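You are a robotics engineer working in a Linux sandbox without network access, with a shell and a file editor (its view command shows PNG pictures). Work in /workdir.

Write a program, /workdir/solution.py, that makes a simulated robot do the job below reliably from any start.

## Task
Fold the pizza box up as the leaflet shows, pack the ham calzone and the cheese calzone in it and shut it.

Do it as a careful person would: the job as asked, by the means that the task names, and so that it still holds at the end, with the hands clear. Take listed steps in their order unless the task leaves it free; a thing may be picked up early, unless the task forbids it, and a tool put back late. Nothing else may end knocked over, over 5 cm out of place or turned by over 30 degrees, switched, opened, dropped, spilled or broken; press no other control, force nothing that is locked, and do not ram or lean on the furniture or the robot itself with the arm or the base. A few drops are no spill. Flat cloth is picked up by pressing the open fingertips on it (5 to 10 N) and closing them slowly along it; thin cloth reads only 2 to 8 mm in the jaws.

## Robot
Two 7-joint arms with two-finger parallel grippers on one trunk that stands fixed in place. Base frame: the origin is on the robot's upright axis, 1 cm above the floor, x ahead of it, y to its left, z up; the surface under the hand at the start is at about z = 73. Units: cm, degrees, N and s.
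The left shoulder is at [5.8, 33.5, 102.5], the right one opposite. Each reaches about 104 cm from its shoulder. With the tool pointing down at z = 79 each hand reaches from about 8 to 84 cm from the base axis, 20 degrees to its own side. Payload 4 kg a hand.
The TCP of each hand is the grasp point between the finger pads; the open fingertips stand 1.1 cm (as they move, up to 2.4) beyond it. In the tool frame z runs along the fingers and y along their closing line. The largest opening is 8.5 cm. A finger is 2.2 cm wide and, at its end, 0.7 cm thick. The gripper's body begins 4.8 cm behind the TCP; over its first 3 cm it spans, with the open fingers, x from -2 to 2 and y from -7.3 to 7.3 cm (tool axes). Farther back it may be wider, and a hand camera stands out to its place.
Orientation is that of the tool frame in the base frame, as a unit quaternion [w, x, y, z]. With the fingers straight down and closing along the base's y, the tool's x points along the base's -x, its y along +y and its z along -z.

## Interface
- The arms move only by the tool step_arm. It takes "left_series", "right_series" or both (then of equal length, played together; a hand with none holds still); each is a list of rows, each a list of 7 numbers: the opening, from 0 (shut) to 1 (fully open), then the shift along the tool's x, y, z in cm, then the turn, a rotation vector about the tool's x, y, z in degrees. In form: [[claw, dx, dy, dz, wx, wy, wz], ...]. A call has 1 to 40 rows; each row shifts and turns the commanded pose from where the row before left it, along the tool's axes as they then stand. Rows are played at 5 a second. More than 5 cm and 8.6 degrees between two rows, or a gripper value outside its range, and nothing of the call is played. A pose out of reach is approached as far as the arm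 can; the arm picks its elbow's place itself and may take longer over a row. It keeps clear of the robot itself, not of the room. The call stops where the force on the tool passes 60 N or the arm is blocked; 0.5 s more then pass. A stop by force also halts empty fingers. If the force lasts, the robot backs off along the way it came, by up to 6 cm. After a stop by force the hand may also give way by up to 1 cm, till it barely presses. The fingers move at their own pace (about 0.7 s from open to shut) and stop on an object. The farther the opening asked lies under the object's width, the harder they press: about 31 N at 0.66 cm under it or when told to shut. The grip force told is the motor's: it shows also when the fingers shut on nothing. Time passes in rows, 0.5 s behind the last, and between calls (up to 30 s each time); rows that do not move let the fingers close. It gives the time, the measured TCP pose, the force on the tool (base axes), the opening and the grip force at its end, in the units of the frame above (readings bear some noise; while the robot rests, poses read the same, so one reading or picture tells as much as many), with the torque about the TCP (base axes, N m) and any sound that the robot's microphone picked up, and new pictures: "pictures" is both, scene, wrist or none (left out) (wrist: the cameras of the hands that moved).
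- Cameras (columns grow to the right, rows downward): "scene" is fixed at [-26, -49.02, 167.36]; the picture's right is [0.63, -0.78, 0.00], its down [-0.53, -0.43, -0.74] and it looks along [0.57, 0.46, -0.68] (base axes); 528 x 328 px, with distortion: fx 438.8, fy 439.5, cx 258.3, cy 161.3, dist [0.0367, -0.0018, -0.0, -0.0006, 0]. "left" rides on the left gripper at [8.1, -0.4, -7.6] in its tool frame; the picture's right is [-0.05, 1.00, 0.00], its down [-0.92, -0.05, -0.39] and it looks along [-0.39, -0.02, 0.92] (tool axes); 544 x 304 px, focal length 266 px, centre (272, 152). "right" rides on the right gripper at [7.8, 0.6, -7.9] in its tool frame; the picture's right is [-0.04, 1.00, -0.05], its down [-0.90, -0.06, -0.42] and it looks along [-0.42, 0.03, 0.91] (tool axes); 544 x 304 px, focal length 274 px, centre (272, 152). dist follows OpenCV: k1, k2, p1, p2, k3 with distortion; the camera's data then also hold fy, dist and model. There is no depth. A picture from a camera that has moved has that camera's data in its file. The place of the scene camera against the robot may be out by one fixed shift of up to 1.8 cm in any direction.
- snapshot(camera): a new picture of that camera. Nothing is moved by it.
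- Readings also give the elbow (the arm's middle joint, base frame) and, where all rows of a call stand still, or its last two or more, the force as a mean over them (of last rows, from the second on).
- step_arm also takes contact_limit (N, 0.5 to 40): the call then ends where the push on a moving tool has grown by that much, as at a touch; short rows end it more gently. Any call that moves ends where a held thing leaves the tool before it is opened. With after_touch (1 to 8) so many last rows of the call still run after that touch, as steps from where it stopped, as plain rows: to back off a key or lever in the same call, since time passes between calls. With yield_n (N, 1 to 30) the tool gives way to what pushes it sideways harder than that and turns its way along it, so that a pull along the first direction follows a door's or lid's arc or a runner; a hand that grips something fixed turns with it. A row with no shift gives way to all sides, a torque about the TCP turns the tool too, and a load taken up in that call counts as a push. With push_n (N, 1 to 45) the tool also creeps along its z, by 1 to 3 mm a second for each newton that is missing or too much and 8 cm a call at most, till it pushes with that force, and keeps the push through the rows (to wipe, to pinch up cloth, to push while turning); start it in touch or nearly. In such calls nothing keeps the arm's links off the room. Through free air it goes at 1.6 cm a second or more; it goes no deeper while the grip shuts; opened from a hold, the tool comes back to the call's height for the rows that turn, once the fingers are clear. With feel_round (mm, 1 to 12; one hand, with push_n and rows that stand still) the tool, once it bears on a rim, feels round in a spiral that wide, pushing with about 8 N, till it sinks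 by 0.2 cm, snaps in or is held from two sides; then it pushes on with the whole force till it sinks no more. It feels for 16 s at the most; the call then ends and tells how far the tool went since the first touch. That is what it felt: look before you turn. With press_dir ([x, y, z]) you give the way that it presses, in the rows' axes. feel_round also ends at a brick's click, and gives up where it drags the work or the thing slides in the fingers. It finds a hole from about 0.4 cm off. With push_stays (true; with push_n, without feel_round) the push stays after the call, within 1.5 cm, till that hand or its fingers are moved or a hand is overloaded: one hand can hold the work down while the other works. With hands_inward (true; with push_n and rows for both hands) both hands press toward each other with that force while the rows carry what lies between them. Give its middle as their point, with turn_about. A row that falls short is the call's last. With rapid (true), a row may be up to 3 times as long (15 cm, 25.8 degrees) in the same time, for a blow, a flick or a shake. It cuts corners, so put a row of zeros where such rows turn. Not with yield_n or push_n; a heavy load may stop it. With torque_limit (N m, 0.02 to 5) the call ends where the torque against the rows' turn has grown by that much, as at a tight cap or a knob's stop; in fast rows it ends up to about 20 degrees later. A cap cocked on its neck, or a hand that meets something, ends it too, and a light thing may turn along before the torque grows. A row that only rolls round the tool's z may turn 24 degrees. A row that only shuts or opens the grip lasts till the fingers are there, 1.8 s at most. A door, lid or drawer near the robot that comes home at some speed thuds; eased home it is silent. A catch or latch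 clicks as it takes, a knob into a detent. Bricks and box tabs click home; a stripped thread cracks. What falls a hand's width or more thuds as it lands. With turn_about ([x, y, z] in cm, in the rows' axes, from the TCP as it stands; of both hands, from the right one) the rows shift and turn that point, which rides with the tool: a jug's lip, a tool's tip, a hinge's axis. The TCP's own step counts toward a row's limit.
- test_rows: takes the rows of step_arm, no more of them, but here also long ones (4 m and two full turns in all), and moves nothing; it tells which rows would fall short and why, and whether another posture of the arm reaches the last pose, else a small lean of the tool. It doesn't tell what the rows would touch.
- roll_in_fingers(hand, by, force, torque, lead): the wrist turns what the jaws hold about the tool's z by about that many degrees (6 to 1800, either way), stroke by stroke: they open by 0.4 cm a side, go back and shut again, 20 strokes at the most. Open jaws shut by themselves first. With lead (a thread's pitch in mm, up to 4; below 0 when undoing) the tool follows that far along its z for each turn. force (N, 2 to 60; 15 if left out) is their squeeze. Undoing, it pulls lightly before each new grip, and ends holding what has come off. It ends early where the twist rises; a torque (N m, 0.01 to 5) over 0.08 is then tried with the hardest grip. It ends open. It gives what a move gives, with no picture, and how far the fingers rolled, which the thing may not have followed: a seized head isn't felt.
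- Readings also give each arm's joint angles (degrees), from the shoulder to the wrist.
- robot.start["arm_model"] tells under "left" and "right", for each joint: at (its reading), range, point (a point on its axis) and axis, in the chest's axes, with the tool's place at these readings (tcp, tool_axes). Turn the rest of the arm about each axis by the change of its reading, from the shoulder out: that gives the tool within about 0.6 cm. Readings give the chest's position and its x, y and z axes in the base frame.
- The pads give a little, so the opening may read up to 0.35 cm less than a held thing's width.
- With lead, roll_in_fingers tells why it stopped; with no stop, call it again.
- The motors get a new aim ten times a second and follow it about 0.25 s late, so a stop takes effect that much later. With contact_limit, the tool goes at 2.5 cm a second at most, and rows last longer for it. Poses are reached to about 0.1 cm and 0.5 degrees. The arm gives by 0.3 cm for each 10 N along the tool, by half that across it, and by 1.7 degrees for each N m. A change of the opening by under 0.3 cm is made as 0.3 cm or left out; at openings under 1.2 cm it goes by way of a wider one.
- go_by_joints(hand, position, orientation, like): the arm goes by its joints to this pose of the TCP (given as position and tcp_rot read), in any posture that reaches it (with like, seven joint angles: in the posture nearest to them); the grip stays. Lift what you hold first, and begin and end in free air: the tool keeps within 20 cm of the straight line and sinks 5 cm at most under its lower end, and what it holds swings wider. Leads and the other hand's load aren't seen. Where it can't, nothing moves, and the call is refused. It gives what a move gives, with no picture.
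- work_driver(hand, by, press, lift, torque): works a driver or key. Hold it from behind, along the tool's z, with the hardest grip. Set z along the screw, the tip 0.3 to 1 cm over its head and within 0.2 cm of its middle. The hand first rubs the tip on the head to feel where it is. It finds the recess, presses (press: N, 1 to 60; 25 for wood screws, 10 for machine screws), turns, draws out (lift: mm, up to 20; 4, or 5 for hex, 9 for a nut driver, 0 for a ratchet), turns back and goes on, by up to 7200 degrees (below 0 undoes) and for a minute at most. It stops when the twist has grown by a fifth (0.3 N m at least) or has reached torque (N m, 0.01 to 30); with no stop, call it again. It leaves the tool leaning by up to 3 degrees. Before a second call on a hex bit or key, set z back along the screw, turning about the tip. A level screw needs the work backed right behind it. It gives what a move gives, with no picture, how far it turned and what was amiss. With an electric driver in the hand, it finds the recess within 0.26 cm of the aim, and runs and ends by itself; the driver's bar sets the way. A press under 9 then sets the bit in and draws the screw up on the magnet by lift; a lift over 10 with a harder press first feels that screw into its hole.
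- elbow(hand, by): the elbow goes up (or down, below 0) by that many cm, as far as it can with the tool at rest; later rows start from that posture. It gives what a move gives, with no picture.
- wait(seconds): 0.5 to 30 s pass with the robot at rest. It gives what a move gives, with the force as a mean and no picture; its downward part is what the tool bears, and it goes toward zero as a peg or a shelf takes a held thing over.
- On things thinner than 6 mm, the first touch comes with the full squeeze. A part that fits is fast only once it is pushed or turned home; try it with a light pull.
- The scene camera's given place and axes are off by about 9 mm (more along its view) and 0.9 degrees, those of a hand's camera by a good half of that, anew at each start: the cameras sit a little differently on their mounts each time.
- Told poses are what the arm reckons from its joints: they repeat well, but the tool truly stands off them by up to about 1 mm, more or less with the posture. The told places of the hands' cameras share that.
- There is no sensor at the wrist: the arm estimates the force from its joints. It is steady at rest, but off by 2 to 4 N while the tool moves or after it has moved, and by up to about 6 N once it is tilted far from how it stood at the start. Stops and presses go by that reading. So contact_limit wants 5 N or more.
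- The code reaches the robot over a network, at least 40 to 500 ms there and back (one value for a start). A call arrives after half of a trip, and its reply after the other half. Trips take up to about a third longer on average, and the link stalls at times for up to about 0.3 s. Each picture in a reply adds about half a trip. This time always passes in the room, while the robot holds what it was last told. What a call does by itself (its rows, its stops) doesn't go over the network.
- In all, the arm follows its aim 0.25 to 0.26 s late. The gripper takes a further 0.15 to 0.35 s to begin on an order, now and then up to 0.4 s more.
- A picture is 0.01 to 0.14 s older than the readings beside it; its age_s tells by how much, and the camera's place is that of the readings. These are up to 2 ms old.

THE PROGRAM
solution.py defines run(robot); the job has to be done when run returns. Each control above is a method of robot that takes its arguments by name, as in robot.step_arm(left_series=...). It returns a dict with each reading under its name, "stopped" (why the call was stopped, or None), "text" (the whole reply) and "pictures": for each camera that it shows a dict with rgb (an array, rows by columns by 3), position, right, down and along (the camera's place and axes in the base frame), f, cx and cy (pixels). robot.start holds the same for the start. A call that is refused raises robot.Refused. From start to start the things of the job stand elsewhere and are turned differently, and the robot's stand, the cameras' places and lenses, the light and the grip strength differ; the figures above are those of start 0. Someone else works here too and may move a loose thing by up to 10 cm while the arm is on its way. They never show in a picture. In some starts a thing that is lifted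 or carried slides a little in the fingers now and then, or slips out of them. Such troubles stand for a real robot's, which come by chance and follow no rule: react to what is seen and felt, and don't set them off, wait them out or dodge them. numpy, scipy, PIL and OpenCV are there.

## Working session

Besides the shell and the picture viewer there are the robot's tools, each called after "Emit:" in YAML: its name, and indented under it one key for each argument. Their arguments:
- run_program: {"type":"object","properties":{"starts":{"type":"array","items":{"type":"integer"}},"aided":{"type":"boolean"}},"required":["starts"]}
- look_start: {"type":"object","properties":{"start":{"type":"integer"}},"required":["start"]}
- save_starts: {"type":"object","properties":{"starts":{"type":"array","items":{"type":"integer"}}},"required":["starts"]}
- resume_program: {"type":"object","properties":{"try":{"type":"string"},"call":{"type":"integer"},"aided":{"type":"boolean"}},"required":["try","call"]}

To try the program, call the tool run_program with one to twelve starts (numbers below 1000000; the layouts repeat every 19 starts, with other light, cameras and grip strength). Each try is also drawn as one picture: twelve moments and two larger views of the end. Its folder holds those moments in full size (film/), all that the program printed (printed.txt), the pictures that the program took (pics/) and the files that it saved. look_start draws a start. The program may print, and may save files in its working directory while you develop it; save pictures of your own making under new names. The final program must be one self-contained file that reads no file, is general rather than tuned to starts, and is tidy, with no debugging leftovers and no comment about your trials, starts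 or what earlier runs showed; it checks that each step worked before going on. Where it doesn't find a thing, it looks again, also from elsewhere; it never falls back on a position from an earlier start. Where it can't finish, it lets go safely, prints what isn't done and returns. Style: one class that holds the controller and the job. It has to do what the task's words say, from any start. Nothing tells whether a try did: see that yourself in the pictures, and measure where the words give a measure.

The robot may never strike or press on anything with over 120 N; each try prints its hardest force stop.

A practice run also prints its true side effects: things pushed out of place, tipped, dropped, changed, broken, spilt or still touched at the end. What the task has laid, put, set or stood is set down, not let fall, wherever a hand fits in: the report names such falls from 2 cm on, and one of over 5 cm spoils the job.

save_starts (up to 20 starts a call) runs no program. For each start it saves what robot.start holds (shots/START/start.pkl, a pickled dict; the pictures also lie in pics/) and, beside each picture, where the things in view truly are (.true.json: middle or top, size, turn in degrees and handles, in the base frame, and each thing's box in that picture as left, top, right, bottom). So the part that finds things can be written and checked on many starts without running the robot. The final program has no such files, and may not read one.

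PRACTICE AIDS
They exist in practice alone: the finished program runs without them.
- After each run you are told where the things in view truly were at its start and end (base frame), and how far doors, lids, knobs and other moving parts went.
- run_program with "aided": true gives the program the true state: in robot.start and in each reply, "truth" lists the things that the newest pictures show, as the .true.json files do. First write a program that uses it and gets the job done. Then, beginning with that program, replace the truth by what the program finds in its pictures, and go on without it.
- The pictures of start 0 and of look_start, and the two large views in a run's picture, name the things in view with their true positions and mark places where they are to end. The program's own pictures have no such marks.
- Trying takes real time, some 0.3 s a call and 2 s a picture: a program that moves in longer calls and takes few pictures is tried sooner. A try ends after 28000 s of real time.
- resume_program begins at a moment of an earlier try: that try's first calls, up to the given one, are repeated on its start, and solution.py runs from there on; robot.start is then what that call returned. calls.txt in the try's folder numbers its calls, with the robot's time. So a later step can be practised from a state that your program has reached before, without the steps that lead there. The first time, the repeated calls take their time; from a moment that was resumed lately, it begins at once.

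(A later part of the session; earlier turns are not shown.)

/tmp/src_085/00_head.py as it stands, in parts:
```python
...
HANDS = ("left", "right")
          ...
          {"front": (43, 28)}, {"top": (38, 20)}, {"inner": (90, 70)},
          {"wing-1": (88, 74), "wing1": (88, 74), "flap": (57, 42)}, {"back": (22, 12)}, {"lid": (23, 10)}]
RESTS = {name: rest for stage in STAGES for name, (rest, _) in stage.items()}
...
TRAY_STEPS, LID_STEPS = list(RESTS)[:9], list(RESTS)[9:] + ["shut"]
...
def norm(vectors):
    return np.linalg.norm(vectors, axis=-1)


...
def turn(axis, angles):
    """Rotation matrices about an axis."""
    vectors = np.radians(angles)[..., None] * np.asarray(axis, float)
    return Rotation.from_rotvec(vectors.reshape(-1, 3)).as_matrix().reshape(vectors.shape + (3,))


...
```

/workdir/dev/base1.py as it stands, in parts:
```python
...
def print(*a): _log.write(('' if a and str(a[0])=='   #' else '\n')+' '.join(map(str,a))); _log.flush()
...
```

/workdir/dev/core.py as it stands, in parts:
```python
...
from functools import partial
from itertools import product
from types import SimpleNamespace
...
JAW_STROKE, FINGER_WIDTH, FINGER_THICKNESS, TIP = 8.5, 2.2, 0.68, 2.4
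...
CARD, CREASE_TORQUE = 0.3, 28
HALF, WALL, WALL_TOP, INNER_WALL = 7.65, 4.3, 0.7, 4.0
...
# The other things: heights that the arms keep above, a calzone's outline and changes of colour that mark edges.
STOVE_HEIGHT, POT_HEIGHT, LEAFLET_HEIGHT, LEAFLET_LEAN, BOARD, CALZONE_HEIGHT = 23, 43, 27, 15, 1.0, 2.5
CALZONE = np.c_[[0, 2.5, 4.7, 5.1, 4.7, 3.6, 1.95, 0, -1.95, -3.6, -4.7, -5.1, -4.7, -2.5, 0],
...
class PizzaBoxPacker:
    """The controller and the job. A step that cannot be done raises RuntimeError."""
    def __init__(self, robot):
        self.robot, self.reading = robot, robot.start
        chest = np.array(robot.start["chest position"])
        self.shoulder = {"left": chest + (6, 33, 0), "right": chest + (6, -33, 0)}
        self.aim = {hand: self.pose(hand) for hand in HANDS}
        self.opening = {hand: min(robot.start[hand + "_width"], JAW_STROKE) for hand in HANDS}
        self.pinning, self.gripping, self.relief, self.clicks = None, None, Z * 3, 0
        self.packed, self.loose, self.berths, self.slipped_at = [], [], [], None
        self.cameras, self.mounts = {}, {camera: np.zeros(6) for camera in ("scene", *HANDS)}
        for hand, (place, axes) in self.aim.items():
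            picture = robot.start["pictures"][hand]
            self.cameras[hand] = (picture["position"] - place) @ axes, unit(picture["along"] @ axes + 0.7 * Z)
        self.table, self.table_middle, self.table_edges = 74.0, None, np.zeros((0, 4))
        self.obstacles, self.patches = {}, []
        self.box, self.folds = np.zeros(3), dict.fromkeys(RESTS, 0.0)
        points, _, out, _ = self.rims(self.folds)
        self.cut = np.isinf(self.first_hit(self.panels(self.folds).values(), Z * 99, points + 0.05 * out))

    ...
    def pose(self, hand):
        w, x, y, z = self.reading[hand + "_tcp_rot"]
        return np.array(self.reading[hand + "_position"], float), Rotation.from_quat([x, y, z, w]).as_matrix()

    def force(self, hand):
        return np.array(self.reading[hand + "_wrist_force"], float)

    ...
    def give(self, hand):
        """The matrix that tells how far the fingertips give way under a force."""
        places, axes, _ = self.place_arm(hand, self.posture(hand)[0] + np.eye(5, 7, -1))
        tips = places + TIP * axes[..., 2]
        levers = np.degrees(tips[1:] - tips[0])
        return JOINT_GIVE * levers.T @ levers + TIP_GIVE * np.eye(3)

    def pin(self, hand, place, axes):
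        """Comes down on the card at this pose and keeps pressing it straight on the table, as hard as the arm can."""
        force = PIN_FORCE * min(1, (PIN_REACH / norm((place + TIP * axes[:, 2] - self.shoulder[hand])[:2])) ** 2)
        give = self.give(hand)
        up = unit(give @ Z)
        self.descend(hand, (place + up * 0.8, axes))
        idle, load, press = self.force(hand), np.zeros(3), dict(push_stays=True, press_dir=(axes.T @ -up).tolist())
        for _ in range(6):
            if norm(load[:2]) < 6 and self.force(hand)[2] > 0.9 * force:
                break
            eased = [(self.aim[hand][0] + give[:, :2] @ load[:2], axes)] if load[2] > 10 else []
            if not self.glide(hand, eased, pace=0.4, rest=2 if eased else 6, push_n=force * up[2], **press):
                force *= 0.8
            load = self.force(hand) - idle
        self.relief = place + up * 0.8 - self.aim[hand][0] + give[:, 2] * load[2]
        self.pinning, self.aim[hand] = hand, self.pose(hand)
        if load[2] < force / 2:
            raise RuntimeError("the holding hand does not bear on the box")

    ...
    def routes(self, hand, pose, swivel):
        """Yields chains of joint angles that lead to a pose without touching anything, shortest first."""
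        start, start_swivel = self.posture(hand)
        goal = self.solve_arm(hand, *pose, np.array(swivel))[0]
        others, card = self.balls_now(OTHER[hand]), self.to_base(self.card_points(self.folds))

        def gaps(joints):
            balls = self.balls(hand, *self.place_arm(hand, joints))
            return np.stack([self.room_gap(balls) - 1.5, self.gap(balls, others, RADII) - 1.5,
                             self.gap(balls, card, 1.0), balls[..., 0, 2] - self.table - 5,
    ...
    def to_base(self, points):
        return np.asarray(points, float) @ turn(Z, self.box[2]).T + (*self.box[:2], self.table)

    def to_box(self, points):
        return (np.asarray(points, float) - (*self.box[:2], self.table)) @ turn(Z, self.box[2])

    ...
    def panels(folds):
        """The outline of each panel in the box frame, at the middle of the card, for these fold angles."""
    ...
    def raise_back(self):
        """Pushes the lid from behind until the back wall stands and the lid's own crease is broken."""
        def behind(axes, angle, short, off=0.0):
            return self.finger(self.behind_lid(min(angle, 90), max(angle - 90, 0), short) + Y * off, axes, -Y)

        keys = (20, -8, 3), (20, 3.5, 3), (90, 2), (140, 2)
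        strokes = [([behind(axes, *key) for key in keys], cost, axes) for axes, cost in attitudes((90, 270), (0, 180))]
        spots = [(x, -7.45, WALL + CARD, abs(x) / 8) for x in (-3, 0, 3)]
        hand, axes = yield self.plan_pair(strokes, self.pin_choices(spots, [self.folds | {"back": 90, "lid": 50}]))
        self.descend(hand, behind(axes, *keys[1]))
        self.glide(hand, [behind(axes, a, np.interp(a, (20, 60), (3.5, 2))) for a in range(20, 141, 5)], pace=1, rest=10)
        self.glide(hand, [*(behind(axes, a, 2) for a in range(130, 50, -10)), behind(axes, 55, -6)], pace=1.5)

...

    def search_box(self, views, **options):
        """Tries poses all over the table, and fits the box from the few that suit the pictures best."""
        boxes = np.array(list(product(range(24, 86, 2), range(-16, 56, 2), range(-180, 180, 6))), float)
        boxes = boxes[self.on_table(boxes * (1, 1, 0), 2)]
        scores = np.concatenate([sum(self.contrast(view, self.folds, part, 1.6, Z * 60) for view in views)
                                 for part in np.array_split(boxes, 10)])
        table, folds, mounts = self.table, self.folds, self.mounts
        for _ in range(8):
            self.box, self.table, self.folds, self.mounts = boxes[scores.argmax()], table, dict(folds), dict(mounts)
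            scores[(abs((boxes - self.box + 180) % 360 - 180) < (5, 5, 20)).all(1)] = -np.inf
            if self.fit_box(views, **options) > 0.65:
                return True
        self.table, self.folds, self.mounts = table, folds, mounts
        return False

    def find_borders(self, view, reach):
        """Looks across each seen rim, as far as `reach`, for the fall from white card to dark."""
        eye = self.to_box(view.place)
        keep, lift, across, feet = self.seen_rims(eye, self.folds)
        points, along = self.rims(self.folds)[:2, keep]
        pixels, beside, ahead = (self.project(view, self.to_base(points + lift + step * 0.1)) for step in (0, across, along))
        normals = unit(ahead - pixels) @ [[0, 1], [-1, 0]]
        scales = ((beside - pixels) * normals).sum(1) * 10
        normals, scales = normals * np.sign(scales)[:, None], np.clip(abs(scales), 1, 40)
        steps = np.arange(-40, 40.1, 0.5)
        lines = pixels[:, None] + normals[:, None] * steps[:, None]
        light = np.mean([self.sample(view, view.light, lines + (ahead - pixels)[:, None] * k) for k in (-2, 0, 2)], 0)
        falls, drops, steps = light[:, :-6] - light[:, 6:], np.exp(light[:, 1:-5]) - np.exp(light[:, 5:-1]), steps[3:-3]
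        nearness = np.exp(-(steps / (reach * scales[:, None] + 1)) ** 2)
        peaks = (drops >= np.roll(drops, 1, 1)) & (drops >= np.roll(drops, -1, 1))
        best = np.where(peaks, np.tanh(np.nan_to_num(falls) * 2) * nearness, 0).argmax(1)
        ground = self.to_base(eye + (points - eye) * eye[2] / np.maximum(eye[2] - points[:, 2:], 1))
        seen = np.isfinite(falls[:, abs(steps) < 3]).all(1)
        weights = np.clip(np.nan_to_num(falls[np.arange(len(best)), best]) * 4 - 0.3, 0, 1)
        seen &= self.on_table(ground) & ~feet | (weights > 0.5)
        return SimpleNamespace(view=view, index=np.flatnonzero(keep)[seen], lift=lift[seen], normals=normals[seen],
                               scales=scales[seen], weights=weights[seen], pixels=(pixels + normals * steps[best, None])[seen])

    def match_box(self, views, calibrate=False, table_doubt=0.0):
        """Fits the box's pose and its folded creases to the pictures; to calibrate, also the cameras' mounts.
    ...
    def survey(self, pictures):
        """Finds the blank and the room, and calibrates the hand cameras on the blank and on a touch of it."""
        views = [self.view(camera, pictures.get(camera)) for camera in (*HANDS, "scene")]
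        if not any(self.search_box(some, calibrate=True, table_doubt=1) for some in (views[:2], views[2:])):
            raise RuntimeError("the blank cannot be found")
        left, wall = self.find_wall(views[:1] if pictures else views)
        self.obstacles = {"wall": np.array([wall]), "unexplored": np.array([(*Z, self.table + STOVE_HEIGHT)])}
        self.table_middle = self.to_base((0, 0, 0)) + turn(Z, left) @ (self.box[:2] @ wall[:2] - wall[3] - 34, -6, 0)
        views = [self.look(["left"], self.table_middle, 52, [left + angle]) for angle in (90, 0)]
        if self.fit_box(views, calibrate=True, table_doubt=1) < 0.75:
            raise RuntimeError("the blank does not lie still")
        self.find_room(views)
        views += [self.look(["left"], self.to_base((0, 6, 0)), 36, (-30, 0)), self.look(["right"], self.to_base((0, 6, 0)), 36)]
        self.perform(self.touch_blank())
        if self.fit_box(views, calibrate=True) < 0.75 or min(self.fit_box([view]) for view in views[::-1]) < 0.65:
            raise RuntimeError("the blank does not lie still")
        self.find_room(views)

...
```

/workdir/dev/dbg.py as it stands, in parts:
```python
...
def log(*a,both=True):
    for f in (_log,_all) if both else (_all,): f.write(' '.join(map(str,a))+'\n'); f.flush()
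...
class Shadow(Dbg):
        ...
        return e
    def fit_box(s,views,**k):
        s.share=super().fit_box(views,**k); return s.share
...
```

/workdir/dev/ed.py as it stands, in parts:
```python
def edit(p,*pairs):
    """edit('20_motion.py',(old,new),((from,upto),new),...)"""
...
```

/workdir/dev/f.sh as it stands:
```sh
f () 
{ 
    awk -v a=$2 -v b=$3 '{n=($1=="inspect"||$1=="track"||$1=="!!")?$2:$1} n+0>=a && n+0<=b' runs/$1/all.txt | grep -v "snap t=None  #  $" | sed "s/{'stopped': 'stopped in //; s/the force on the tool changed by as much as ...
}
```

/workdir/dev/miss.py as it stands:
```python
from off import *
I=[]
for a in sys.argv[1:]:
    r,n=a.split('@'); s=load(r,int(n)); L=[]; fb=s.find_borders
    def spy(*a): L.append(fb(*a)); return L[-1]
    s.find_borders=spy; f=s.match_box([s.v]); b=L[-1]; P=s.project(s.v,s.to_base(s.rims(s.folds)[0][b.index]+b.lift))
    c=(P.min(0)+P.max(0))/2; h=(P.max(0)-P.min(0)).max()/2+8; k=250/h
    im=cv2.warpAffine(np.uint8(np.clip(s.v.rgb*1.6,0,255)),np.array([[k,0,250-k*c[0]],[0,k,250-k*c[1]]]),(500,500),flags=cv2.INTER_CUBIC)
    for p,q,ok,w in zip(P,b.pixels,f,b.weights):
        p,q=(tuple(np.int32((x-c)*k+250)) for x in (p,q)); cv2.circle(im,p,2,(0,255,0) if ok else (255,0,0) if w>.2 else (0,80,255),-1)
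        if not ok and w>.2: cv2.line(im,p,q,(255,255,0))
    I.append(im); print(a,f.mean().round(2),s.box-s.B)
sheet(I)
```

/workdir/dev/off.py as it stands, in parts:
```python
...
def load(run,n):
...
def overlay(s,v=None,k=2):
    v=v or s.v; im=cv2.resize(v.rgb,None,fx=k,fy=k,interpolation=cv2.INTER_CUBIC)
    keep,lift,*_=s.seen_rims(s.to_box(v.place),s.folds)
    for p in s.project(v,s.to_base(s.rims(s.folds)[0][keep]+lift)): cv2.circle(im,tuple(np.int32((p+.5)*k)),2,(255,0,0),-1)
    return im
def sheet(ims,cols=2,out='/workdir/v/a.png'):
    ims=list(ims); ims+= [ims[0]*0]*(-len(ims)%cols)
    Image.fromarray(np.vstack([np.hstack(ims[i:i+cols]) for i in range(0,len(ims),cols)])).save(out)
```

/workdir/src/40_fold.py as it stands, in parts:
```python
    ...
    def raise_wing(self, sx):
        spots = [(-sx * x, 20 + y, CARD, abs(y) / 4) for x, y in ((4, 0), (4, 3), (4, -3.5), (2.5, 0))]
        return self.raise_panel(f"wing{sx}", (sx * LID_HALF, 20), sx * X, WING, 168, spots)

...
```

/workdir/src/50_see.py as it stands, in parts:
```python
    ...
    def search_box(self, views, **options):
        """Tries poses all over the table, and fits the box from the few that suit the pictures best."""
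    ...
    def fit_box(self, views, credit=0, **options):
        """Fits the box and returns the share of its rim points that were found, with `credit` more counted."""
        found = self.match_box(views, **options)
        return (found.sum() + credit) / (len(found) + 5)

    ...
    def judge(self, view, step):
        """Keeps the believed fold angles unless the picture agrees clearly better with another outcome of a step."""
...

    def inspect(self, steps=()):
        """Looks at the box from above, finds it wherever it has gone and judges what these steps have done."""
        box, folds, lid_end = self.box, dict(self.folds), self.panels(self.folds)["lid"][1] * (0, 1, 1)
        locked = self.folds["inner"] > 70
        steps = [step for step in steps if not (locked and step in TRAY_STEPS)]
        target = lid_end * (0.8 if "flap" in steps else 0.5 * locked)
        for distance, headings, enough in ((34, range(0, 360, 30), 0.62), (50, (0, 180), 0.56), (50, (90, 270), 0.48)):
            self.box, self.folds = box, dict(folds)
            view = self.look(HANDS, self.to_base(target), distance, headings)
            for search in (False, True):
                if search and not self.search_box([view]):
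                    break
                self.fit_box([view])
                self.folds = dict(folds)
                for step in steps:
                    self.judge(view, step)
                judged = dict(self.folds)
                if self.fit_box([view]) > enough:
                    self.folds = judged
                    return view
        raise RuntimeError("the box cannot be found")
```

```bash
cd /workdir; . dev/f.sh; f 086_start93 405 412 170; f 086_start105 381 390 170; grep -E "raise_panel wing|LW=|RW=" runs/086_start93/log.txt runs/086_start105/log.txt | grep -v step | cut -c1-120; for r in runs/08[56]_*; do m=$(grep -m1 shut_lid $r/log.txt | cut -d' ' -f1); awk -v m=${m:-999} '$1+0>0 && $1+0<m {if(match($0,/LW=[0-9]+/))l=substr($0,RSTART+3,RLENGTH-3)+0; if(match($0,/RW=[0-9]+/))r=substr($0,RSTART+3,RLENGTH-3)+0; if(l>L)L=l; if(r>R)R=r} END{printf "%d/%d %d/%d | ",l,L,r,R}' $r/all.txt; done; echo; dev/py miss.py 086_start105@393 086_start95@425
```

```text
 inspect 405 0.73 err[0.1 0.1 0.2] 
405 shut_lid l c2.3 lean 1 
406 go_b r[-4.7 41.1 31.6] F[-1 -1 0] # 
407 go_b l[-2. 15.2 20.9] F[0 1 1] # 
 track 408 0.81 moved[-0.2 0. 0.] err[0.2 0.2 0.1]
409 step l[-2.1 15.1 21.7] F[0 1 1] w7.0 g0 # 
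410 step l[-2. 4.4 15.6] F[0 1 1] w7.0 g0 # LBE=88 RBE=88 BW=69 LID=26 
411 step l[-2.1 -4.8 12.1] F[0 0 0] w7.04 g0 # BW=91 LID=42 LW=78 piz[63.1 22.8 74.5 152. 0.] ham[60. 23.4 76. -117. 0.] che[65.1 20.5 76. 61. 0.] row 27 (left hand): TOU
412 step l[-2. -4.7 21.7] F[1 -1 0] w7.0 g0 # LBE=86 LID=20 
!! 412 something is in the left hand's way < perform perform shut_lid stroke
 inspect 381 0.89 err[-0.1 0.2 0.1] 
381 shut_lid l c1.3 lean 1 
382 go_b r[5.8 38.4 31.7] F[-2 -3 0] # 
383 go_b l[-2. 15. 21.] F[1 -2 0] # 
 track 384 0.86 moved[-0.2 0.1 -0.1] err[0. 0.2 -0.]
385 step l[-2.2 15. 21.8] F[1 -1 0] w7.04 g0 # 
386 step l[-2. 4.4 15.5] F[0 0 -1] w7.04 g0 # LBE=88 RBE=88 BW=69 LID=27 
387 step l[-2. -4.4 12.3] F[1 0 0] w7.08 g0 # BW=91 LID=43 RW=77 piz[50.6 4.9 73.7 170. 0.] ham[53.7 3.9 75.1 -101. 0.] che[47.9 4.7 75.1 81. 0.] row 26 (left hand): TOUC
388 step l[-2. -4.3 21.8] F[0 0 0] w7.04 g0 # LBE=86 LID=20 piz[50.9 6.2 73.7 171. 0.] ham[54.1 5.3 75.1 -100. 0.] che[48.2 6. 75.1 82. 0.] 
!! 388 something is in the left hand's way < perform perform shut_lid stroke
389 step l[-2. -4.2 21.] F[0 -1 0] # 
390 go_b l[2.2 -2.9 28.7] F[0 -1 0] # RBE=86 
runs/086_start93/log.txt:238 raise_panel wing-1  r c4.1 lean 14 26
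runs/086_start93/log.txt:259 raise_panel wing1  r c4.6 lean 28 26
runs/086_start93/log.txt:  inspect 280 0.85 err[0.1 0.2 0.2] LW=84/84 RW=85/84 FL=59/57
runs/086_start93/log.txt:  inspect 439 0.64 err[0.  2.7 0.2] BW=64/44 LID=10/21 LW=84/76
runs/086_start93/log.txt:  inspect 458 0.79 err[0.1 0.  0.6] BW=47/30 LID=0/20 LW=84/75
runs/086_start93/log.txt:  inspect 469 0.84 err[ 0.1  0.1 -0.1] LID=31/25 LW=84/74
runs/086_start105/log.txt:201 raise_panel wing1  r c2.9 lean 28 14
runs/086_start105/log.txt:219 raise_panel wing-1  l c5.0 lean 0 26
runs/086_start105/log.txt:  inspect 260 0.76 err[-0.   0.2 -0.2] LW=91/91
88/160 89/161 | 86/155 85/154 | 91/163 85/154 | 88/160 90/162 | 87/158 90/162 | 86/156 86/156 | 89/161 89/160 | 88/159 87/157 | 90/164 88/160 | 87/158 90/163 | 88/159 84/151 | 85/153 90/165 | 88/159 91/164 | 90/162 87/157 | 90/163 90/163 | 91/163 79/148 | 89/161 85/154 | 90/162 84/153 | 90/164 88/160 | 88/158 86/155 | 80/152 84/153 | 88/159 88/159 | 85/155 89/162 | 88/159 91/163 | 
086_start105@393 0.7 [  -0.4   -2.7 -360.2]
086_start95@425 0.89 [ 1.2 -0.1  0.2]
```

View /workdir/v/a.png

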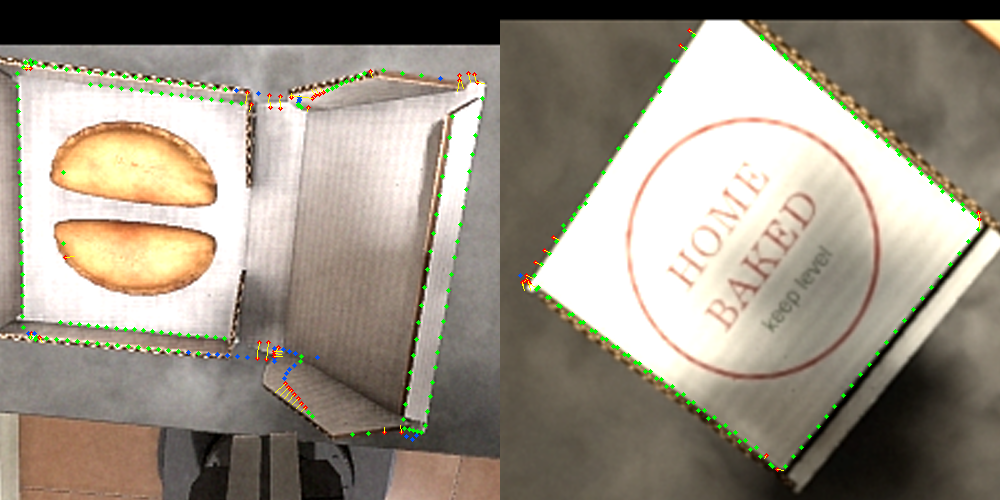

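```bash
cd /workdir; cat > /tmp/a.py <<'E'
import glob,re
R=[]
for run in sorted(glob.glob('/workdir/runs/08[56]_start*')):
    L=open(run+'/all.txt').read().split('\n')
    for i,l in enumerate(L):
        if 'raise_panel wing' in l: hd=' '.join(l.split()[2:])
        if 'track' in l: er=l.split('err')[-1]
        m=re.search(r'([LR]W)=(1[3-9]\d)',l)
        if m and 'step' in l:
            rest=re.search(m[1]+r'=(\d+)',L[i+1]+L[i+2])
            R.append((int(m[2]),rest and rest[1],run[-3:],hd,re.sub(r' +',' ',re.search(r'[lr]\[.*?\] F\[.*?\]',l)[0]),re.sub(r' +',' ',er),'TOUCH'*('changed' in l)))
R.sort()
for r in R[:12]+R[20:24]+R[-7:]: print(*r)
E
python3 /tmp/a.py; grep -E "LW=" runs/086_start93/all.txt | sed 's/  */ /g' | cut -c1-120 | head -12 | tail -8
```

```text
148 82 105 wing1 r c2.9 lean 28 14 r[ 5.7 20.8 1.8] F[0 1 2] [0.5 0.1 0.1] 
151 84 t90 wing1 r c10.6 lean 28 26 r[ 5.8 19.3 1.7] F[3 1 4] [-0. 0.1 -0.1] 
152 84 t93 wing-1 r c4.1 lean 14 26 r[-5.9 19.3 1.5] F[-2 0 4] [0.2 0.3 0.6] 
153 84 107 wing1 r c3.2 lean 14 26 r[ 5.9 20.6 1.5] F[2 0 5] [-0. 0.1 -0.5] 
153 84 t93 wing1 r c4.6 lean 28 26 r[ 5.8 19.3 1.6] F[-1 2 3] [ 0.1 -0.1 -0.1] 
153 85 t91 wing-1 r c3.9 lean 14 26 r[-5.8 19.3 1.6] F[0 1 4] [0.2 0.1 0.8] 
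154 85 106 wing1 r c3.7 lean 28 14 r[ 5.8 19.3 1.6] F[1 0 3] [0. 0.2 0. ] 
154 85 t74 wing1 r c5.4 lean 28 14 r[ 5.8 19.3 1.6] F[4 2 4] [ 0. 0.2 -0.3] 
154 85 t75 wing1 r c3.4 lean 28 14 r[ 5.9 20.7 1.6] F[ 4 -1 4] [ 0. 0. -0.1] 
155 85 t96 wing-1 r c4.3 lean 14 26 r[-5.8 19.3 1.5] F[-2 0 4] [-0.1 0.1 0.3] 
155 86 110 wing1 r c3.2 lean 28 14 r[ 5.8 19.3 1.6] F[ 2 -1 4] [0. 0.1 0.3] 
155 86 t74 wing-1 l c5.1 lean 28 14 l[-6. 20.6 1.6] F[-2 -1 5] [-0.2 0.3 -0.8] 
159 88 t82 wing-1 r c2.9 lean 0 26 r[-5.8 19.9 1.2] F[-2 0 6] [-0.1 -0.1 0.1] 
159 88 t90 wing-1 l c5.5 lean 0 26 l[-5.9 20.2 1.2] F[-1 0 5] [0.2 0.2 0.7] 
159 88 t95 wing-1 l c2.1 lean 0 26 l[-5.9 20.1 1.2] F[ 0 -2 5] [-0. 0.1 0.5] 
159 88 t95 wing1 r c3.6 lean 14 26 r[ 6. 19.3 1.3] F[2 1 1] [ 0.1 -0.1 0.3] 
163 91 105 wing-1 l c5.0 lean 0 26 l[-6. 20. 1.1] F[-4 0 1] [ 0.3 0. -0.1] 
163 91 t75 wing-1 l c5.6 lean 0 26 l[-5.9 20. 1.1] F[-4 -1 3] [0.1 0. 0.3] 
163 91 t98 wing1 l c3.6 lean 0 26 l[ 6. 19.9 1. ] F[5 0 3] [-0.2 0.3 -0.5] 
164 90 108 wing-1 r c1.8 lean 0 26 r[-6.1 20. 1.1] F[-5 -2 5] [0.1 0.3 0.3] 
164 90 t83 wing-1 r c3.2 lean 0 26 r[-6.1 20. 1. ] F[-3 0 5] [ 0.1 -0. -0.1] 
164 91 100 wing1 l c10.3 lean 0 26 l[ 5.9 20. 1. ] F[4 0 3] [ 0.2 -0.1 0.9] 
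165 92 t91 wing1 l c4.3 lean 0 26 l[ 6. 20. 1.] F[3 1 5] [-0.1 0. 0.1] 
255 step t=689.8 r[-8.3 19.5 0.3] F[-9 -2 -3] # LW=92 
256 step t=697.0 r[-5.9 19.3 1.5] F[-2 0 4] # LW=152 
257 step t=701.5 r[-10. 19.6 7.3] F[-1 0 -1] # LW=84 
 inspect 280 0.85 err[0.1 0.2 0.2] LW=84/84 RW=85/84 FL=59/57
327 step t=887.7 l[ 0.1 -0.1 13.1] F[-5 8 12] # LID=44 LW=80 
411 step t=1077.0 l[-2.1 -4.8 12.1] F[0 0 0] w7.04 g0 # BW=91 LID=42 LW=78 piz[ 63.1 22.8 74.5 152. 0. ] ham[ 60. 23.4 7
433 step t=1154.1 l[-2.1 -5. 11.7] F[-1 1 0] w7.0 g1 # BW=91 LID=44 LW=76 piz[ 65.6 27.1 74.5 155. 0. ] ham[ 62.1 26.9 7
 inspect 439 0.64 err[0. 2.7 0.2] BW=64/44 LID=10/21 LW=84/76
```

```bash
cd /workdir; grep -h inspect runs/08[356]*/log.txt | grep -oE "[LR]W=[0-9]+/[0-9]+" | awk -F'[=/]' '{d=$2-$3; c[d]++} END{for(k in c) printf "%d:%d ", k, c[k]; print ""}'; grep -A3 raise_back runs/085_start78/log.txt | cut -c1-140; grep -B3 -A2 '!! 296' runs/086_start102/log.txt | cut -c1-140
cat > /tmp/e.py <<'E'
from ed import edit
edit('40_fold.py',("WING, 168, spots","WING, 177, spots"))
edit('00_head.py',('"wing-1": (88, 74), "wing1": (88, 74)','"wing-1": (91, 84), "wing1": (91, 84)'))
edit('50_see.py',
(("    def inspect(",None),
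'''    def appraise(self, view, steps):
        """Fits the box from its believed pose and judges the steps. Returns the share of rims found, the pose and the folds."""
        folds = dict(self.folds)
        self.fit_box([view])
        self.folds = folds
        for step in steps:
            self.judge(view, step)
        folds = dict(self.folds)
        return self.fit_box([view]), self.box, folds

    def inspect(self, steps=()):
        """Looks at the box from above, finds it wherever it has gone and judges what these steps have done."""
        box, folds, lid_end = self.box, dict(self.folds), self.panels(self.folds)["lid"][1] * (0, 1, 1)
        locked = self.folds["inner"] > 70
        steps = [step for step in steps if not (locked and step in TRAY_STEPS)]
        target = self.to_base(lid_end * (0.8 if "flap" in steps else 0.5 * locked))
        for distance, headings, enough in ((34, range(0, 360, 30), 0.62), (50, (0, 180), 0.56), (50, (90, 270), 0.48)):
            view, fits = self.look(HANDS, target, distance, headings), []
            for shift in (0 * Y, -Y, Y, -X, X):
                self.box, self.folds = box + turn(Z, box[2]) @ shift * 2.4, dict(folds)
                fits.append(self.appraise(view, steps))
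                if fits[-1][0] > 0.8:
                    break
            else:
                self.folds = dict(folds)
                if self.search_box([view]):
                    self.folds = dict(folds)
                    fits.append(self.appraise(view, steps))
            share, self.box, self.folds = max(fits, key=lambda fit: fit[0])
            if share > enough:
                return view
            self.box, self.folds = box, dict(folds)
        raise RuntimeError("the box cannot be found")
'''))
E
dev/py /tmp/e.py; python3 dev/mk.py
cat > dev/insp.py <<'E'
"""insp.py GLOB [SHIFT]: replays the inspections on the saved views, with the belief shifted"""
from off import *
import os,re
from multiprocessing import Pool
SHIFT=float(sys.argv[2]) if len(sys.argv)>2 else 0
NM={'side-1':'left side','side1':'right side','ear-1-1':'left front ear','ear1-1':'right front ear','ear-11':'left back ear','ear11':'right back ear','front':'front wall','top':'wall top','inner':'inner wall','back':'back wall','lid':'lid','wing-1':'left lid wing','wing1':'right lid wing','flap':'lid flap'}
class Once(Exception): pass
def one(r):
    out=[]
    for n in map(int,re.findall(r'inspect (\d+)',open(f'/workdir/runs/{r}/log.txt').read())):
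        s=load(r,n)
        if 'pizza box' not in s.T or s.folds['lid']>80 or SHIFT and n%3: continue
        s.folds=dict(pickle.load(open(f'/workdir/runs/{r}/state{n}.pkl','rb'))['folds']); f=s.folds
        st=3 if f['lid']>10 else 2 if f['inner']>70 else 1 if f['front']>10 else 0
        if not SHIFT and st<3: continue
        V=[s.v]
        def look(*a):
            if not V: raise Once()
            return V.pop()
        s.look=look; s.box=s.box+np.random.RandomState(n).uniform(-1,1,3)*(SHIFT,SHIFT,SHIFT*3); t=time.time()
        try: s.inspect()
        except Once: out.append((r,n,st,-1,0,time.time()-t)); continue
        e=(s.box-s.B+180)%360-180; out.append((r,n,st,norm(e[:2]),abs(e[2]),time.time()-t))
    return out
if __name__=='__main__':
    R=sum(Pool(2).map(one,[os.path.basename(d) for d in glob.glob('/workdir/runs/'+sys.argv[1])]),[])
    print(len(R),'time med/max %.1f %.1f'%tuple(np.percentile([r[5] for r in R],(50,100))),'second look:',[f'{r[0][9:]}@{r[1]}' for r in R if r[3]<0])
    print([f'{r[0][9:]}@{r[1]} s{r[2]} {r[3]:.1f} {r[4]:.1f}' for r in sorted(R,key=lambda r:-r[3])[:7]])
E
dev/py insp.py '086_*'; dev/py insp.py '086_*' 6
```

```text
-1:18 -2:2 0:41 1:6 8:1 9:2 10:10 
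325 raise_back  l c3.3 lean 0 38
  inspect 341 0.87 err[ 0.   0.1 -0.4] 
341 raise_back  l c3.7 lean 0 26
  inspect 358 0.86 err[0.1 0.1 0.2] LID=25/23
  inspect 360 0.85 err[0.  0.1 0.1] 
363 pack [58.7 -5.6 75.5] 234 -2.9 l c3.2 l0 spin27 h5.6
  inspect 288 0.85 err[0.1 0.2 0.6] LW=99/89
288 raise_back  r c4.7 lean 14 38
  track 296 0.62 moved[0. 0. 0.] err[-0.2  1.7  2.2]
!! 296 the box is not where it was < perform perform track_box track_box
  inspect 300 0.87 err[0.  0.2 0.7] LW=99/89
302 slide_box [  34.5   16.5 -393.4] l c0.3 lean 0 multiprocessing.pool.RemoteTraceback: 
"""
Traceback (most recent call last):
  File "/workdir/dev/insp.py", line 11, in one
    s=load(r,n)
  File "/workdir/dev/off.py", line 12, in load
    f=min(F,key=lambda f:abs(A.index(f)-len(A)-ns.index(n)+len(ns)))
ValueError: min() iterable argument is empty
"""

The above exception was the direct cause of the following exception:

Traceback (most recent call last):
  File "/workdir/dev/insp.py", line 26, in <module>
    R=sum(Pool(2).map(one,[os.path.basename(d) for d in glob.glob('/workdir/runs/'+sys.argv[1])]),[])
          ~~~~~~~~~~~^^^^^^^^^^^^^^^^^^^^^^^^^^^^^^^^^^^^^^^^^^^^^^^^^^^^^^^^^^^^^^^^^^^^^^^^^^^^
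ValueError: min() iterable argument is empty
multiprocessing.pool.RemoteTraceback: 
"""
Traceback (most recent call last):
  File "/workdir/dev/insp.py", line 11, in one
    s=load(r,n)
  File "/workdir/dev/off.py", line 12, in load
    f=min(F,key=lambda f:abs(A.index(f)-len(A)-ns.index(n)+len(ns)))
ValueError: min() iterable argument is empty
"""

The above exception was the direct cause of the following exception:

Traceback (most recent call last):
  File "/workdir/dev/insp.py", line 26, in <module>
    R=sum(Pool(2).map(one,[os.path.basename(d) for d in glob.glob('/workdir/runs/'+sys.argv[1])]),[])
          ~~~~~~~~~~~^^^^^^^^^^^^^^^^^^^^^^^^^^^^^^^^^^^^^^^^^^^^^^^^^^^^^^^^^^^^^^^^^^^^^^^^^^^^
ValueError: min() iterable argument is empty
```

```bash
cd /workdir; sed -i 's/^        s=load(r,n)$/        try: s=load(r,n)\n        except ValueError: print("no picture",r,n); continue/' dev/insp.py; dev/py insp.py '086_*' 2>&1 | tail -6; . dev/f.sh; f 085_start78 316 340 130 | grep -E "BW=|LID=|piz"; f 086_start102 288 297 150
```

```text
no picture 086_start95 405
69 time med/max 0.9 8.8 second look: []
['103@383 s3 25.2 140.5', '105@393 s3 2.7 0.2', '102@332 s3 0.4 0.3', '105@350 s3 0.3 0.0', '110@351 s3 0.3 0.4', '105@348 s3 0.3 0.1', '110@414 s3 0.3 0.0']
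316 step l[7.2 13.2 9.8] F[1 4 -4] w0.31 g27 # RS=89 RBE=87 LID=-8 
317 step l[7.2 16.6 6.4] F[-2 -4 3] w0.31 g27 # RBE=80 LID=12 
318 step l[7.2 16.6 6.5] F[1 0 -1] w2.47 g0 # LID=-0 
319 step l[7.2 16. 13.2] F[1 1 -1] w2.47 g0 # BW=20 
329 step r[-2.9 -6.3 5.1] F[1 1 31] # WT=94 IW=85 BW=18 
335 step l[0. 4.2 15.9] F[0 1 0] pin[-0.6 -0.7 -3.1] # BW=16 piz[53.3 10.4 74.7 -9. 0.] 
 inspect 288 0.85 err[0.1 0.2 0.6] LW=99/89
288 raise_back r c4.7 lean 14 38
289 go_b l[2.8 -6.4 13.4] F[-2 -1 1] # 
 track 290 0.85 moved[0.1 -0. -0.5] err[-0. 0.1 0.]
291 step l[2.9 -6.5 6.1] F[-2 -1 2] # 
292 step l[3. -6.2 4.2] F[-3 -1 7] # WT=95 IW=84 BW=12 piz[49.5 24.3 75.1 108. 13.] 
293 step l[3.1 -6.2 2.2] F[0 1 37] # BW=18 piz[50.6 24.8 74. 106. 6.] 
294 go_b r[0.3 29.4 14.6] F[-1 -3 2] # 
 track 296 0.62 moved[0. 0. 0.] err[-0.2 1.7 2.2]
!! 296 the box is not where it was < perform perform track_box track_box
297 step l[3.2 -6. 3.1] F[-1 -2 -1] # piz[50.8 24.9 73.2 106. 0.] 
```

```bash
cd /workdir; dev/py insp.py '086_*' 6 2>&1 | tail -2
```

```text
78 time med/max 2.2 8.8 second look: ['105@297', '96@144', '96@414', '110@351', '110@414', '93@363', '107@360']
['105@417 s3 2.8 0.2', '105@405 s3 2.8 0.0', '105@393 s3 2.7 0.1', '98@366 s3 0.5 180.0', '105@171 s1 0.4 0.3', '93@333 s3 0.4 179.6', '110@222 s2 0.3 0.1']
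```

```bash
cd /workdir; cat > /tmp/a.py <<'E'
from off import *
import re
np.set_printoptions(precision=2)
F=[];W=[]
for run in sorted(glob.glob('/workdir/runs/08[356]_start*')):
    seen=set()
    for n in sorted(int(f.split('view')[-1][:-4]) for f in glob.glob(run+'/view*.pkl')):
        reading,T,B,D=pickle.load(open(f'{run}/view{n}.pkl','rb'))
        s=PizzaBoxPacker.__new__(PizzaBoxPacker); s.__dict__.update(D); s.reading=reading
        if not s.pinning or n-1 in seen: continue
        seen.add(n); p,a=s.pose(s.pinning)
        if 'pizza box' in T: s.box=B
        c=s.to_box(p+TIP*a[:,2]); a=turn(Z,-s.box[2])@a; f=s.force(s.pinning)@turn(Z,s.box[2]); g=turn(Z,-s.box[2])@s.give(s.pinning)@turn(Z,s.box[2])
        if c[1]<-5.5 and s.folds['back']>5: W.append((run[-12:],n,c,a,f,g,T.get('wall top',{}).get('now')))
        else: F.append((c[2],abs(a[2,0]),abs(a[2,1]),f[2]))
F=np.array(F); A=np.c_[np.ones(len(F)),F[:,1],F[:,2],F[:,1]**2,F[:,2]**2,F[:,3]-37]; k=np.linalg.lstsq(A,F[:,0],rcond=None)[0]; print(len(F),k,(A@k-F[:,0]).std())
for r,n,c,a,f,g,wt in sorted(W,key=lambda w:w[2][1]):
    co=c+a[:,:2]@(np.clip(-8*a[2,:2],-1,1)*(1.1,.68))
    print(r[-3:],n,'c',c[1:],'corner',co[1:],'tilt',a[2,:2],'F',f[1:].round(),'kyy %.0f'%(1/g[1,1]),wt)
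E
dev/py /tmp/a.py
```

```text
470 [0.23 0.75 0.11 0.9  0.12 0.  ] 0.06794008583584567
t80 317 c [-6.95  4.63] corner [-7.47  4.19] tilt [ 0.02 -0.64] F [-2. 39.] kyy 13 91.9
106 329 c [-6.84  4.63] corner [-7.35  4.18] tilt [0.01 0.66] F [-2. 36.] kyy 15 91.3
t72 348 c [-6.75  5.06] corner [-7.58  4.22] tilt [0.57 0.32] F [-1. 40.] kyy 14 80.8
t73 312 c [-6.74  4.63] corner [-7.26  4.19] tilt [0.02 0.64] F [ 0. 37.] kyy 14 94.0
t62 334 c [-6.73  4.63] corner [-7.26  4.19] tilt [ 0.02 -0.64] F [-1. 39.] kyy 12 95.0
t75 302 c [-6.73  4.63] corner [-7.24  4.19] tilt [ 0.   -0.66] F [-3. 40.] kyy 16 95.0
t64 307 c [-6.69  5.01] corner [-7.69  4.54] tilt [-0.42  0.01] F [ 1. 38.] kyy 16 85.0
t90 353 c [-6.46  5.04] corner [-7.43  4.52] tilt [-0.47 -0.01] F [-3. 37.] kyy 17 80.4
t67 338 c [-6.44  5.06] corner [-7.29  4.26] tilt [-0.54 -0.3 ] F [-1. 38.] kyy 14 93.8
t82 314 c [-6.41  5.02] corner [-7.39  4.24] tilt [-0.42 -0.47] F [ 1. 38.] kyy 12 95.1
t66 322 c [-6.41  5.18] corner [-7.25  4.37] tilt [-0.56  0.29] F [ 2. 37.] kyy 14 92.6
108 314 c [-6.38  4.78] corner [-7.47  4.22] tilt [-0.13  0.61] F [ 1. 39.] kyy 12 93.8
103 316 c [-6.34  5.02] corner [-7.33  4.53] tilt [-0.44 -0.03] F [ 1. 38.] kyy 11 94.9
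102 320 c [-6.34  5.13] corner [-7.34  4.33] tilt [-0.61  0.19] F [-3. 39.] kyy 17 95.0
t78 348 c [-6.34  4.96] corner [-7.31  4.45] tilt [-0.46 -0.02] F [-1. 38.] kyy 14 94.8
t60 314 c [-6.33  5.02] corner [-7.3  4.5] tilt [-0.47 -0.02] F [ 1. 37.] kyy 15 94.0
t85 320 c [-6.32  4.91] corner [-7.29  4.12] tilt [-0.42 -0.48] F [ 1. 38.] kyy 11 94.1
t69 311 c [-6.32  5.  ] corner [-7.29  4.48] tilt [-0.47 -0.01] F [ 2. 37.] kyy 16 93.9
t74 323 c [-6.32  4.86] corner [-7.39  4.25] tilt [ 0.18 -0.6 ] F [-2. 38.] kyy 14 89.9
107 319 c [-6.31  5.03] corner [-7.28  4.51] tilt [-0.47 -0.01] F [ 2. 38.] kyy 15 94.3
t83 305 c [-6.29  5.13] corner [-7.3   4.34] tilt [-0.6  -0.19] F [-2. 37.] kyy 15 94.0
t58 348 c [-6.28  5.08] corner [-7.13  4.24] tilt [-0.55 -0.34] F [-1. 38.] kyy 12 94.9
t70 312 c [-6.27  5.01] corner [-7.24  4.49] tilt [-0.47 -0.01] F [ 0. 38.] kyy 15 94.0
t76 296 c [-6.26  5.14] corner [-7.29  4.38] tilt [ 0.61 -0.13] F [-0. 38.] kyy 13 95.2
t96 347 c [-6.25  5.03] corner [-7.22  4.23] tilt [-0.43 -0.48] F [-2. 37.] kyy 13 94.5
t68 348 c [-6.25  5.07] corner [-7.22  4.55] tilt [-0.47  0.01] F [-3. 34.] kyy 15 89.7
t79 312 c [-6.24  5.04] corner [-7.21  4.53] tilt [-0.46 -0.03] F [-1. 37.] kyy 13 94.0
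105 287 c [-6.22  5.02] corner [-7.19  4.5 ] tilt [-0.47  0.01] F [ 0. 37.] kyy 15 93.9
t63 298 c [-6.22  4.98] corner [-7.19  4.47] tilt [-0.46  0.02] F [-1. 39.] kyy 15 95.0
t78 332 c [-6.21  5.11] corner [-7.21  4.3 ] tilt [-0.63  0.17] F [-0. 38.] kyy 14 94.0
t95 308 c [-6.21  5.07] corner [-7.17  4.25] tilt [-0.46 -0.45] F [ 0. 38.] kyy 16 94.0
t65 318 c [-6.21  4.9 ] corner [-7.18  4.39] tilt [-0.46  0.01] F [ 2. 37.] kyy 16 94.5
t93 323 c [-6.21  5.  ] corner [-7.17  4.2 ] tilt [-0.43 -0.48] F [ 0. 36.] kyy 13 93.9
t91 335 c [-6.21  4.99] corner [-7.18  4.48] tilt [-0.46 -0.03] F [ 1. 37.] kyy 12 94.0
t98 320 c [-6.21  4.99] corner [-7.19  4.49] tilt [-0.46 -0.03] F [-1. 39.] kyy 13 94.0
100 312 c [-6.18  5.06] corner [-7.14  4.27] tilt [-0.43 -0.48] F [-4. 38.] kyy 12 94.2
110 339 c [-6.04  4.96] corner [-7.02  4.45] tilt [-0.46 -0.03] F [-0. 39.] kyy 12 94.0
```

```bash
cd /workdir; cat > /tmp/a.py <<'E'
from off import *
I=[]
for r,n in (('086_start105',393),('086_start103',383)):
    s=load(r,n); box,folds=s.box,dict(s.folds); print(s.file,s.box,s.B,[round(folds[k]) for k in ('back','lid','flap')]); I.append(overlay(s,k=1))
    for shift in (0*Y,-Y,Y):
        s.box,s.folds=box+turn(Z,box[2])@shift*2.4,dict(folds)
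        f=s.match_box([s.v]); print(shift,f.sum(),len(f),(s.box-s.B+180)%360-180,[round(s.folds[k]) for k in ('back','lid','flap')])
    s.box,s.folds=s.B,dict(folds); f=s.match_box([s.v]); print('true',f.sum(),len(f),(s.box-s.B+180)%360-180); I.append(overlay(s,k=1))
sheet(I)
E
dev/py /tmp/a.py
```

```text
/workdir/runs/086_start105/pics/445_left.png [  50.3    3.9 -190.3] [ 50.9   6.2 171. ] [44, 23, 59]
[0. 0. 0.] 164 233 [-0.4 -2.7 -0.2] [51, 25, 44]
[-0. -1. -0.] 216 254 [ 0.  -0.1 -0.2] [43, 22, 56]
[0. 1. 0.] 133 221 [-0.4 -2.8  0.1] [35, 12, 53]
true 215 254 [ 0.  -0.1 -0.2]
/workdir/runs/086_start103/pics/435_left.png [52.4 12.6 40.9] [52.6 12.5 40.8] [46, 24, 58]
[0. 0. 0.] 145 227 [-0.1 -0.1  0.2] [45, 25, 56]
[-0. -1. -0.] 71 179 [ 1.8 -2.3  0.3] [42, 22, 57]
[0. 1. 0.] 128 224 [-1.7  1.8  0.3] [52, 28, 46]
true 144 227 [-0.1 -0.1  0.1]
```

View /workdir/v/a.png

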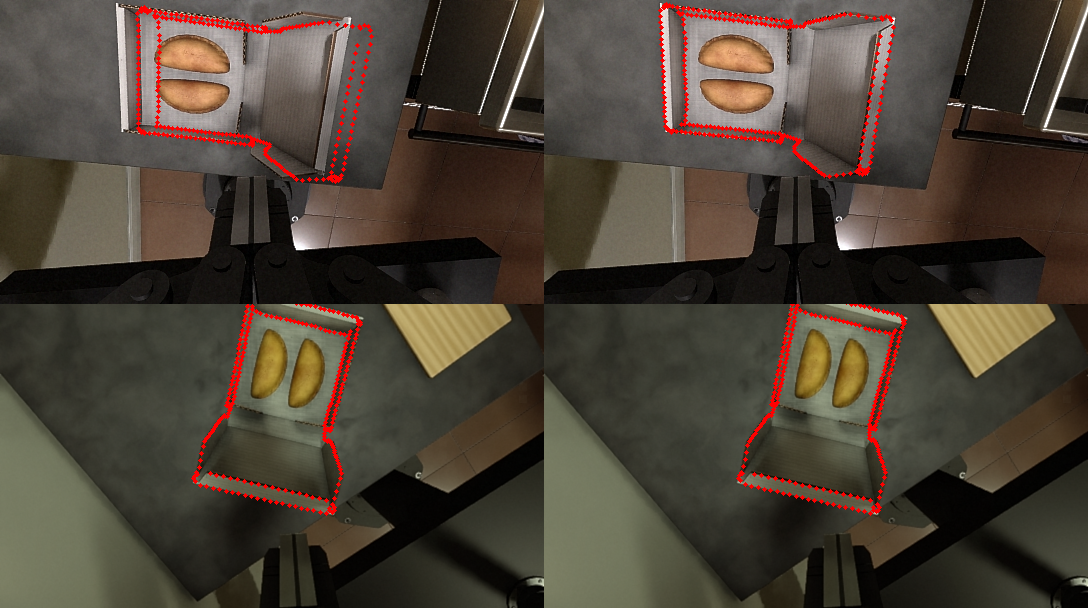

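```bash
cd /workdir; cat > /tmp/e.py <<'E'
from ed import edit
edit('40_fold.py',("(x, -7.45, WALL + CARD","(x, -7.6, WALL + CARD"))
edit('10_init.py',("+ 0.7 * Z","+ 0.45 * Z"))
edit('50_see.py',
(('''        """Tries poses all over''','''        boxes = np.array(list(product(range(24'''),
'''        """Tries poses all over the table, and yields fits of the box from the few that suit the pictures best."""
'''),
(("        table, folds, mounts = self.table, self.folds, self.mounts","    def find_borders"),
'''        for _ in range(6):
            box = boxes[scores.argmax()]
            scores[(abs((boxes - box + 180) % 360 - 180) < (3, 3, 20)).all(1)] = -np.inf
            yield box

'''),
("def search_box(self, views, **options):","def likely_poses(self, views):"),
('''"""Tries poses all over the table, and yields fits of the box from the few that suit the pictures best."""''',
 '''"""Yields the few poses of the box, from all over the table, that suit the pictures best."""'''),
(("    def appraise(",None),
'''    def find_box(self, views, guesses, steps=(), **options):
        """Keeps the best of the fits from some guessed poses, each with the steps judged. Returns its share of rims found."""
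        table, folds, mounts, fits = self.table, self.folds, self.mounts, []
        for guess in guesses:
            self.box, self.folds, self.mounts = guess, dict(folds), dict(mounts)
            self.match_box(views, **options)
            self.folds = dict(folds)
            for step in steps:
                self.judge(views[0], step)
            judged, found = dict(self.folds), self.match_box(views, **options)
            share = found.sum() / (len(found) + 5)
            fits.append(((found - 1 / 3).sum(), share, self.box, self.table, judged, self.mounts))
            self.table, self.folds, self.mounts = table, folds, mounts
            if share > 0.8 and found.sum() > 80:
                break
        _, share, self.box, self.table, self.folds, self.mounts = max(fits, key=lambda fit: fit[0])
        return share

    def inspect(self, steps=()):
        """Looks at the box from above, finds it wherever it has gone and judges what these steps have done."""
        box, folds, lid_end = self.box, self.folds, self.panels(self.folds)["lid"][1] * (0, 1, 1)
        locked = folds["inner"] > 70
        steps = [step for step in steps if not (locked and step in TRAY_STEPS)]
        target = self.to_base(lid_end * (0.8 if "flap" in steps else 0.5 * locked))
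        nearby = box + 2.4 * np.array([0 * Y, -Y, Y, -X, X]) @ turn(Z, -box[2])
        for distance, headings, enough in ((35, range(0, 360, 30), 0.62), (50, (0, 180), 0.56), (50, (90, 270), 0.5)):
            view = self.look(HANDS, target, distance, headings)
            if self.find_box([view], chain(nearby, self.likely_poses([view])), steps) > enough:
                return view
            self.box, self.folds = box, folds
        raise RuntimeError("the box cannot be found")
'''))
edit('00_head.py',("from itertools import product","from itertools import chain, product"))
edit('70_job.py',
('''        if not any(self.search_box(some, calibrate=True, table_doubt=1) for some in (views[:2], views[2:])):
            raise RuntimeError("the blank cannot be found")
''','''        for some in views[:2], views[2:]:
            self.table, self.mounts = TABLE, {camera: np.zeros(6) for camera in self.mounts}
            if self.find_box(some, self.likely_poses(some), calibrate=True, table_doubt=1) > 0.65:
                break
        else:
            raise RuntimeError("the blank cannot be found")
'''))
edit('10_init.py',("= 74.0, None","= TABLE, None"))
edit('00_head.py',("STOVE_HEIGHT, POT_HEIGHT, LEAFLET_HEIGHT, LEAFLET_LEAN, BOARD, CALZONE_HEIGHT = 23,","TABLE, STOVE_HEIGHT, POT_HEIGHT, LEAFLET_HEIGHT, LEAFLET_LEAN, BOARD, CALZONE_HEIGHT = 74.0, 23,"))
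s=open('/workdir/src/20_motion.py').read()
import re
s=s.replace('chains of joint','ways of joint')
s=re.sub(r'\bchains\b','ways',s); s=re.sub(r'\bchain\b','way',s); s=s.replace('ways of joint','chains of joint')
open('/workdir/src/20_motion.py','w').write(s)
E
dev/py /tmp/e.py; python3 dev/mk.py; grep -n "chain" dev/core.py | cut -c1-120; sed -i 's/^    def fit_box(s,views,\*\*k):/    def find_box(s,*a,**k):\n        s.share=super().find_box(*a,**k); return s.share\n&/' dev/dbg.py; dev/py insp.py '086_*' 2>&1 | tail -2;  dev/py insp.py '086_*' 6 2>&1 | tail -2; cat dev/sv.py | head -30
```

```text
11:from itertools import chain, product
118:    """Evenly spaced points on a chain of straight lines."""
403:        """Yields chains of joint angles that lead to a pose without touching anything, shortest first."""
885:        """Takes a side wall in the jaws and slides the box over the table through a chain of poses."""
1143:            if self.find_box([view], chain(nearby, self.likely_poses([view])), steps) > enough:
69 time med/max 0.8 10.4 second look: []
['102@332 s3 0.4 0.3', '105@350 s3 0.3 0.0', '110@351 s3 0.3 0.4', '105@348 s3 0.3 0.1', '110@414 s3 0.3 0.0', '102@329 s3 0.3 0.3', '105@381 s3 0.3 0.1']
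78 time med/max 2.1 10.2 second look: ['105@297', '96@144', '96@414', '110@351', '110@414', '93@333', '107@360']
['105@405 s3 2.8 0.0', '105@171 s1 0.4 0.3', '110@222 s2 0.3 0.1', '105@348 s3 0.3 0.1', '105@381 s3 0.3 0.1', '102@300 s2 0.2 0.7', '110@39 s0 0.2 0.2']
from vis import *
import glob,os
def runs(): return sorted(glob.glob('/workdir/runs/049_*')+glob.glob('/workdir/runs/050_*'),key=lambda d:int(d.split('start')[1]))
def load(d):
    i=int(d.split('start')[1]); s,st=job(i); V,T,B=pickle.load(open(d+'/views.pkl','rb'))
    for v in V: v.rgb=np.float32(v.rgb); v.colour=np.log(cv2.GaussianBlur(v.rgb,(0,0),.8)+8)
    if os.path.exists(d+'/cal.pkl'): s.box,s.table,s.mounts=pickle.load(open(d+'/cal.pkl','rb'))
    if os.path.exists(d+'/room.pkl'): s.__dict__.update(pickle.load(open(d+'/room.pkl','rb')))
    return i,s,V,T,B
if __name__=='__main__':
  for d in runs():
    i,s,V,T,B=load(d); S=pickle.load(open(glob.glob(d+'/state*.pkl')[0],'rb')); s.box,s.table,s.mounts=S['box'],S['table'],S['mounts']
    z=np.mean([T[k]['pivot'][2] for k in T if 'pivot' in T[k]]+[T['pizza box']['centre'][2]])-.15
    r=s.fit_box(V[:2]+V[3:7],True,1.0); print(i,np.array(r),s.box-B,'dz %.2f'%(s.table-z),T['pizza box']['foot_top_z'][0],'%.2f'%s.table,s.mounts['left'],s.mounts['right'])
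    pickle.dump((s.box,s.table,s.mounts),open(d+'/cal.pkl','wb'))
```

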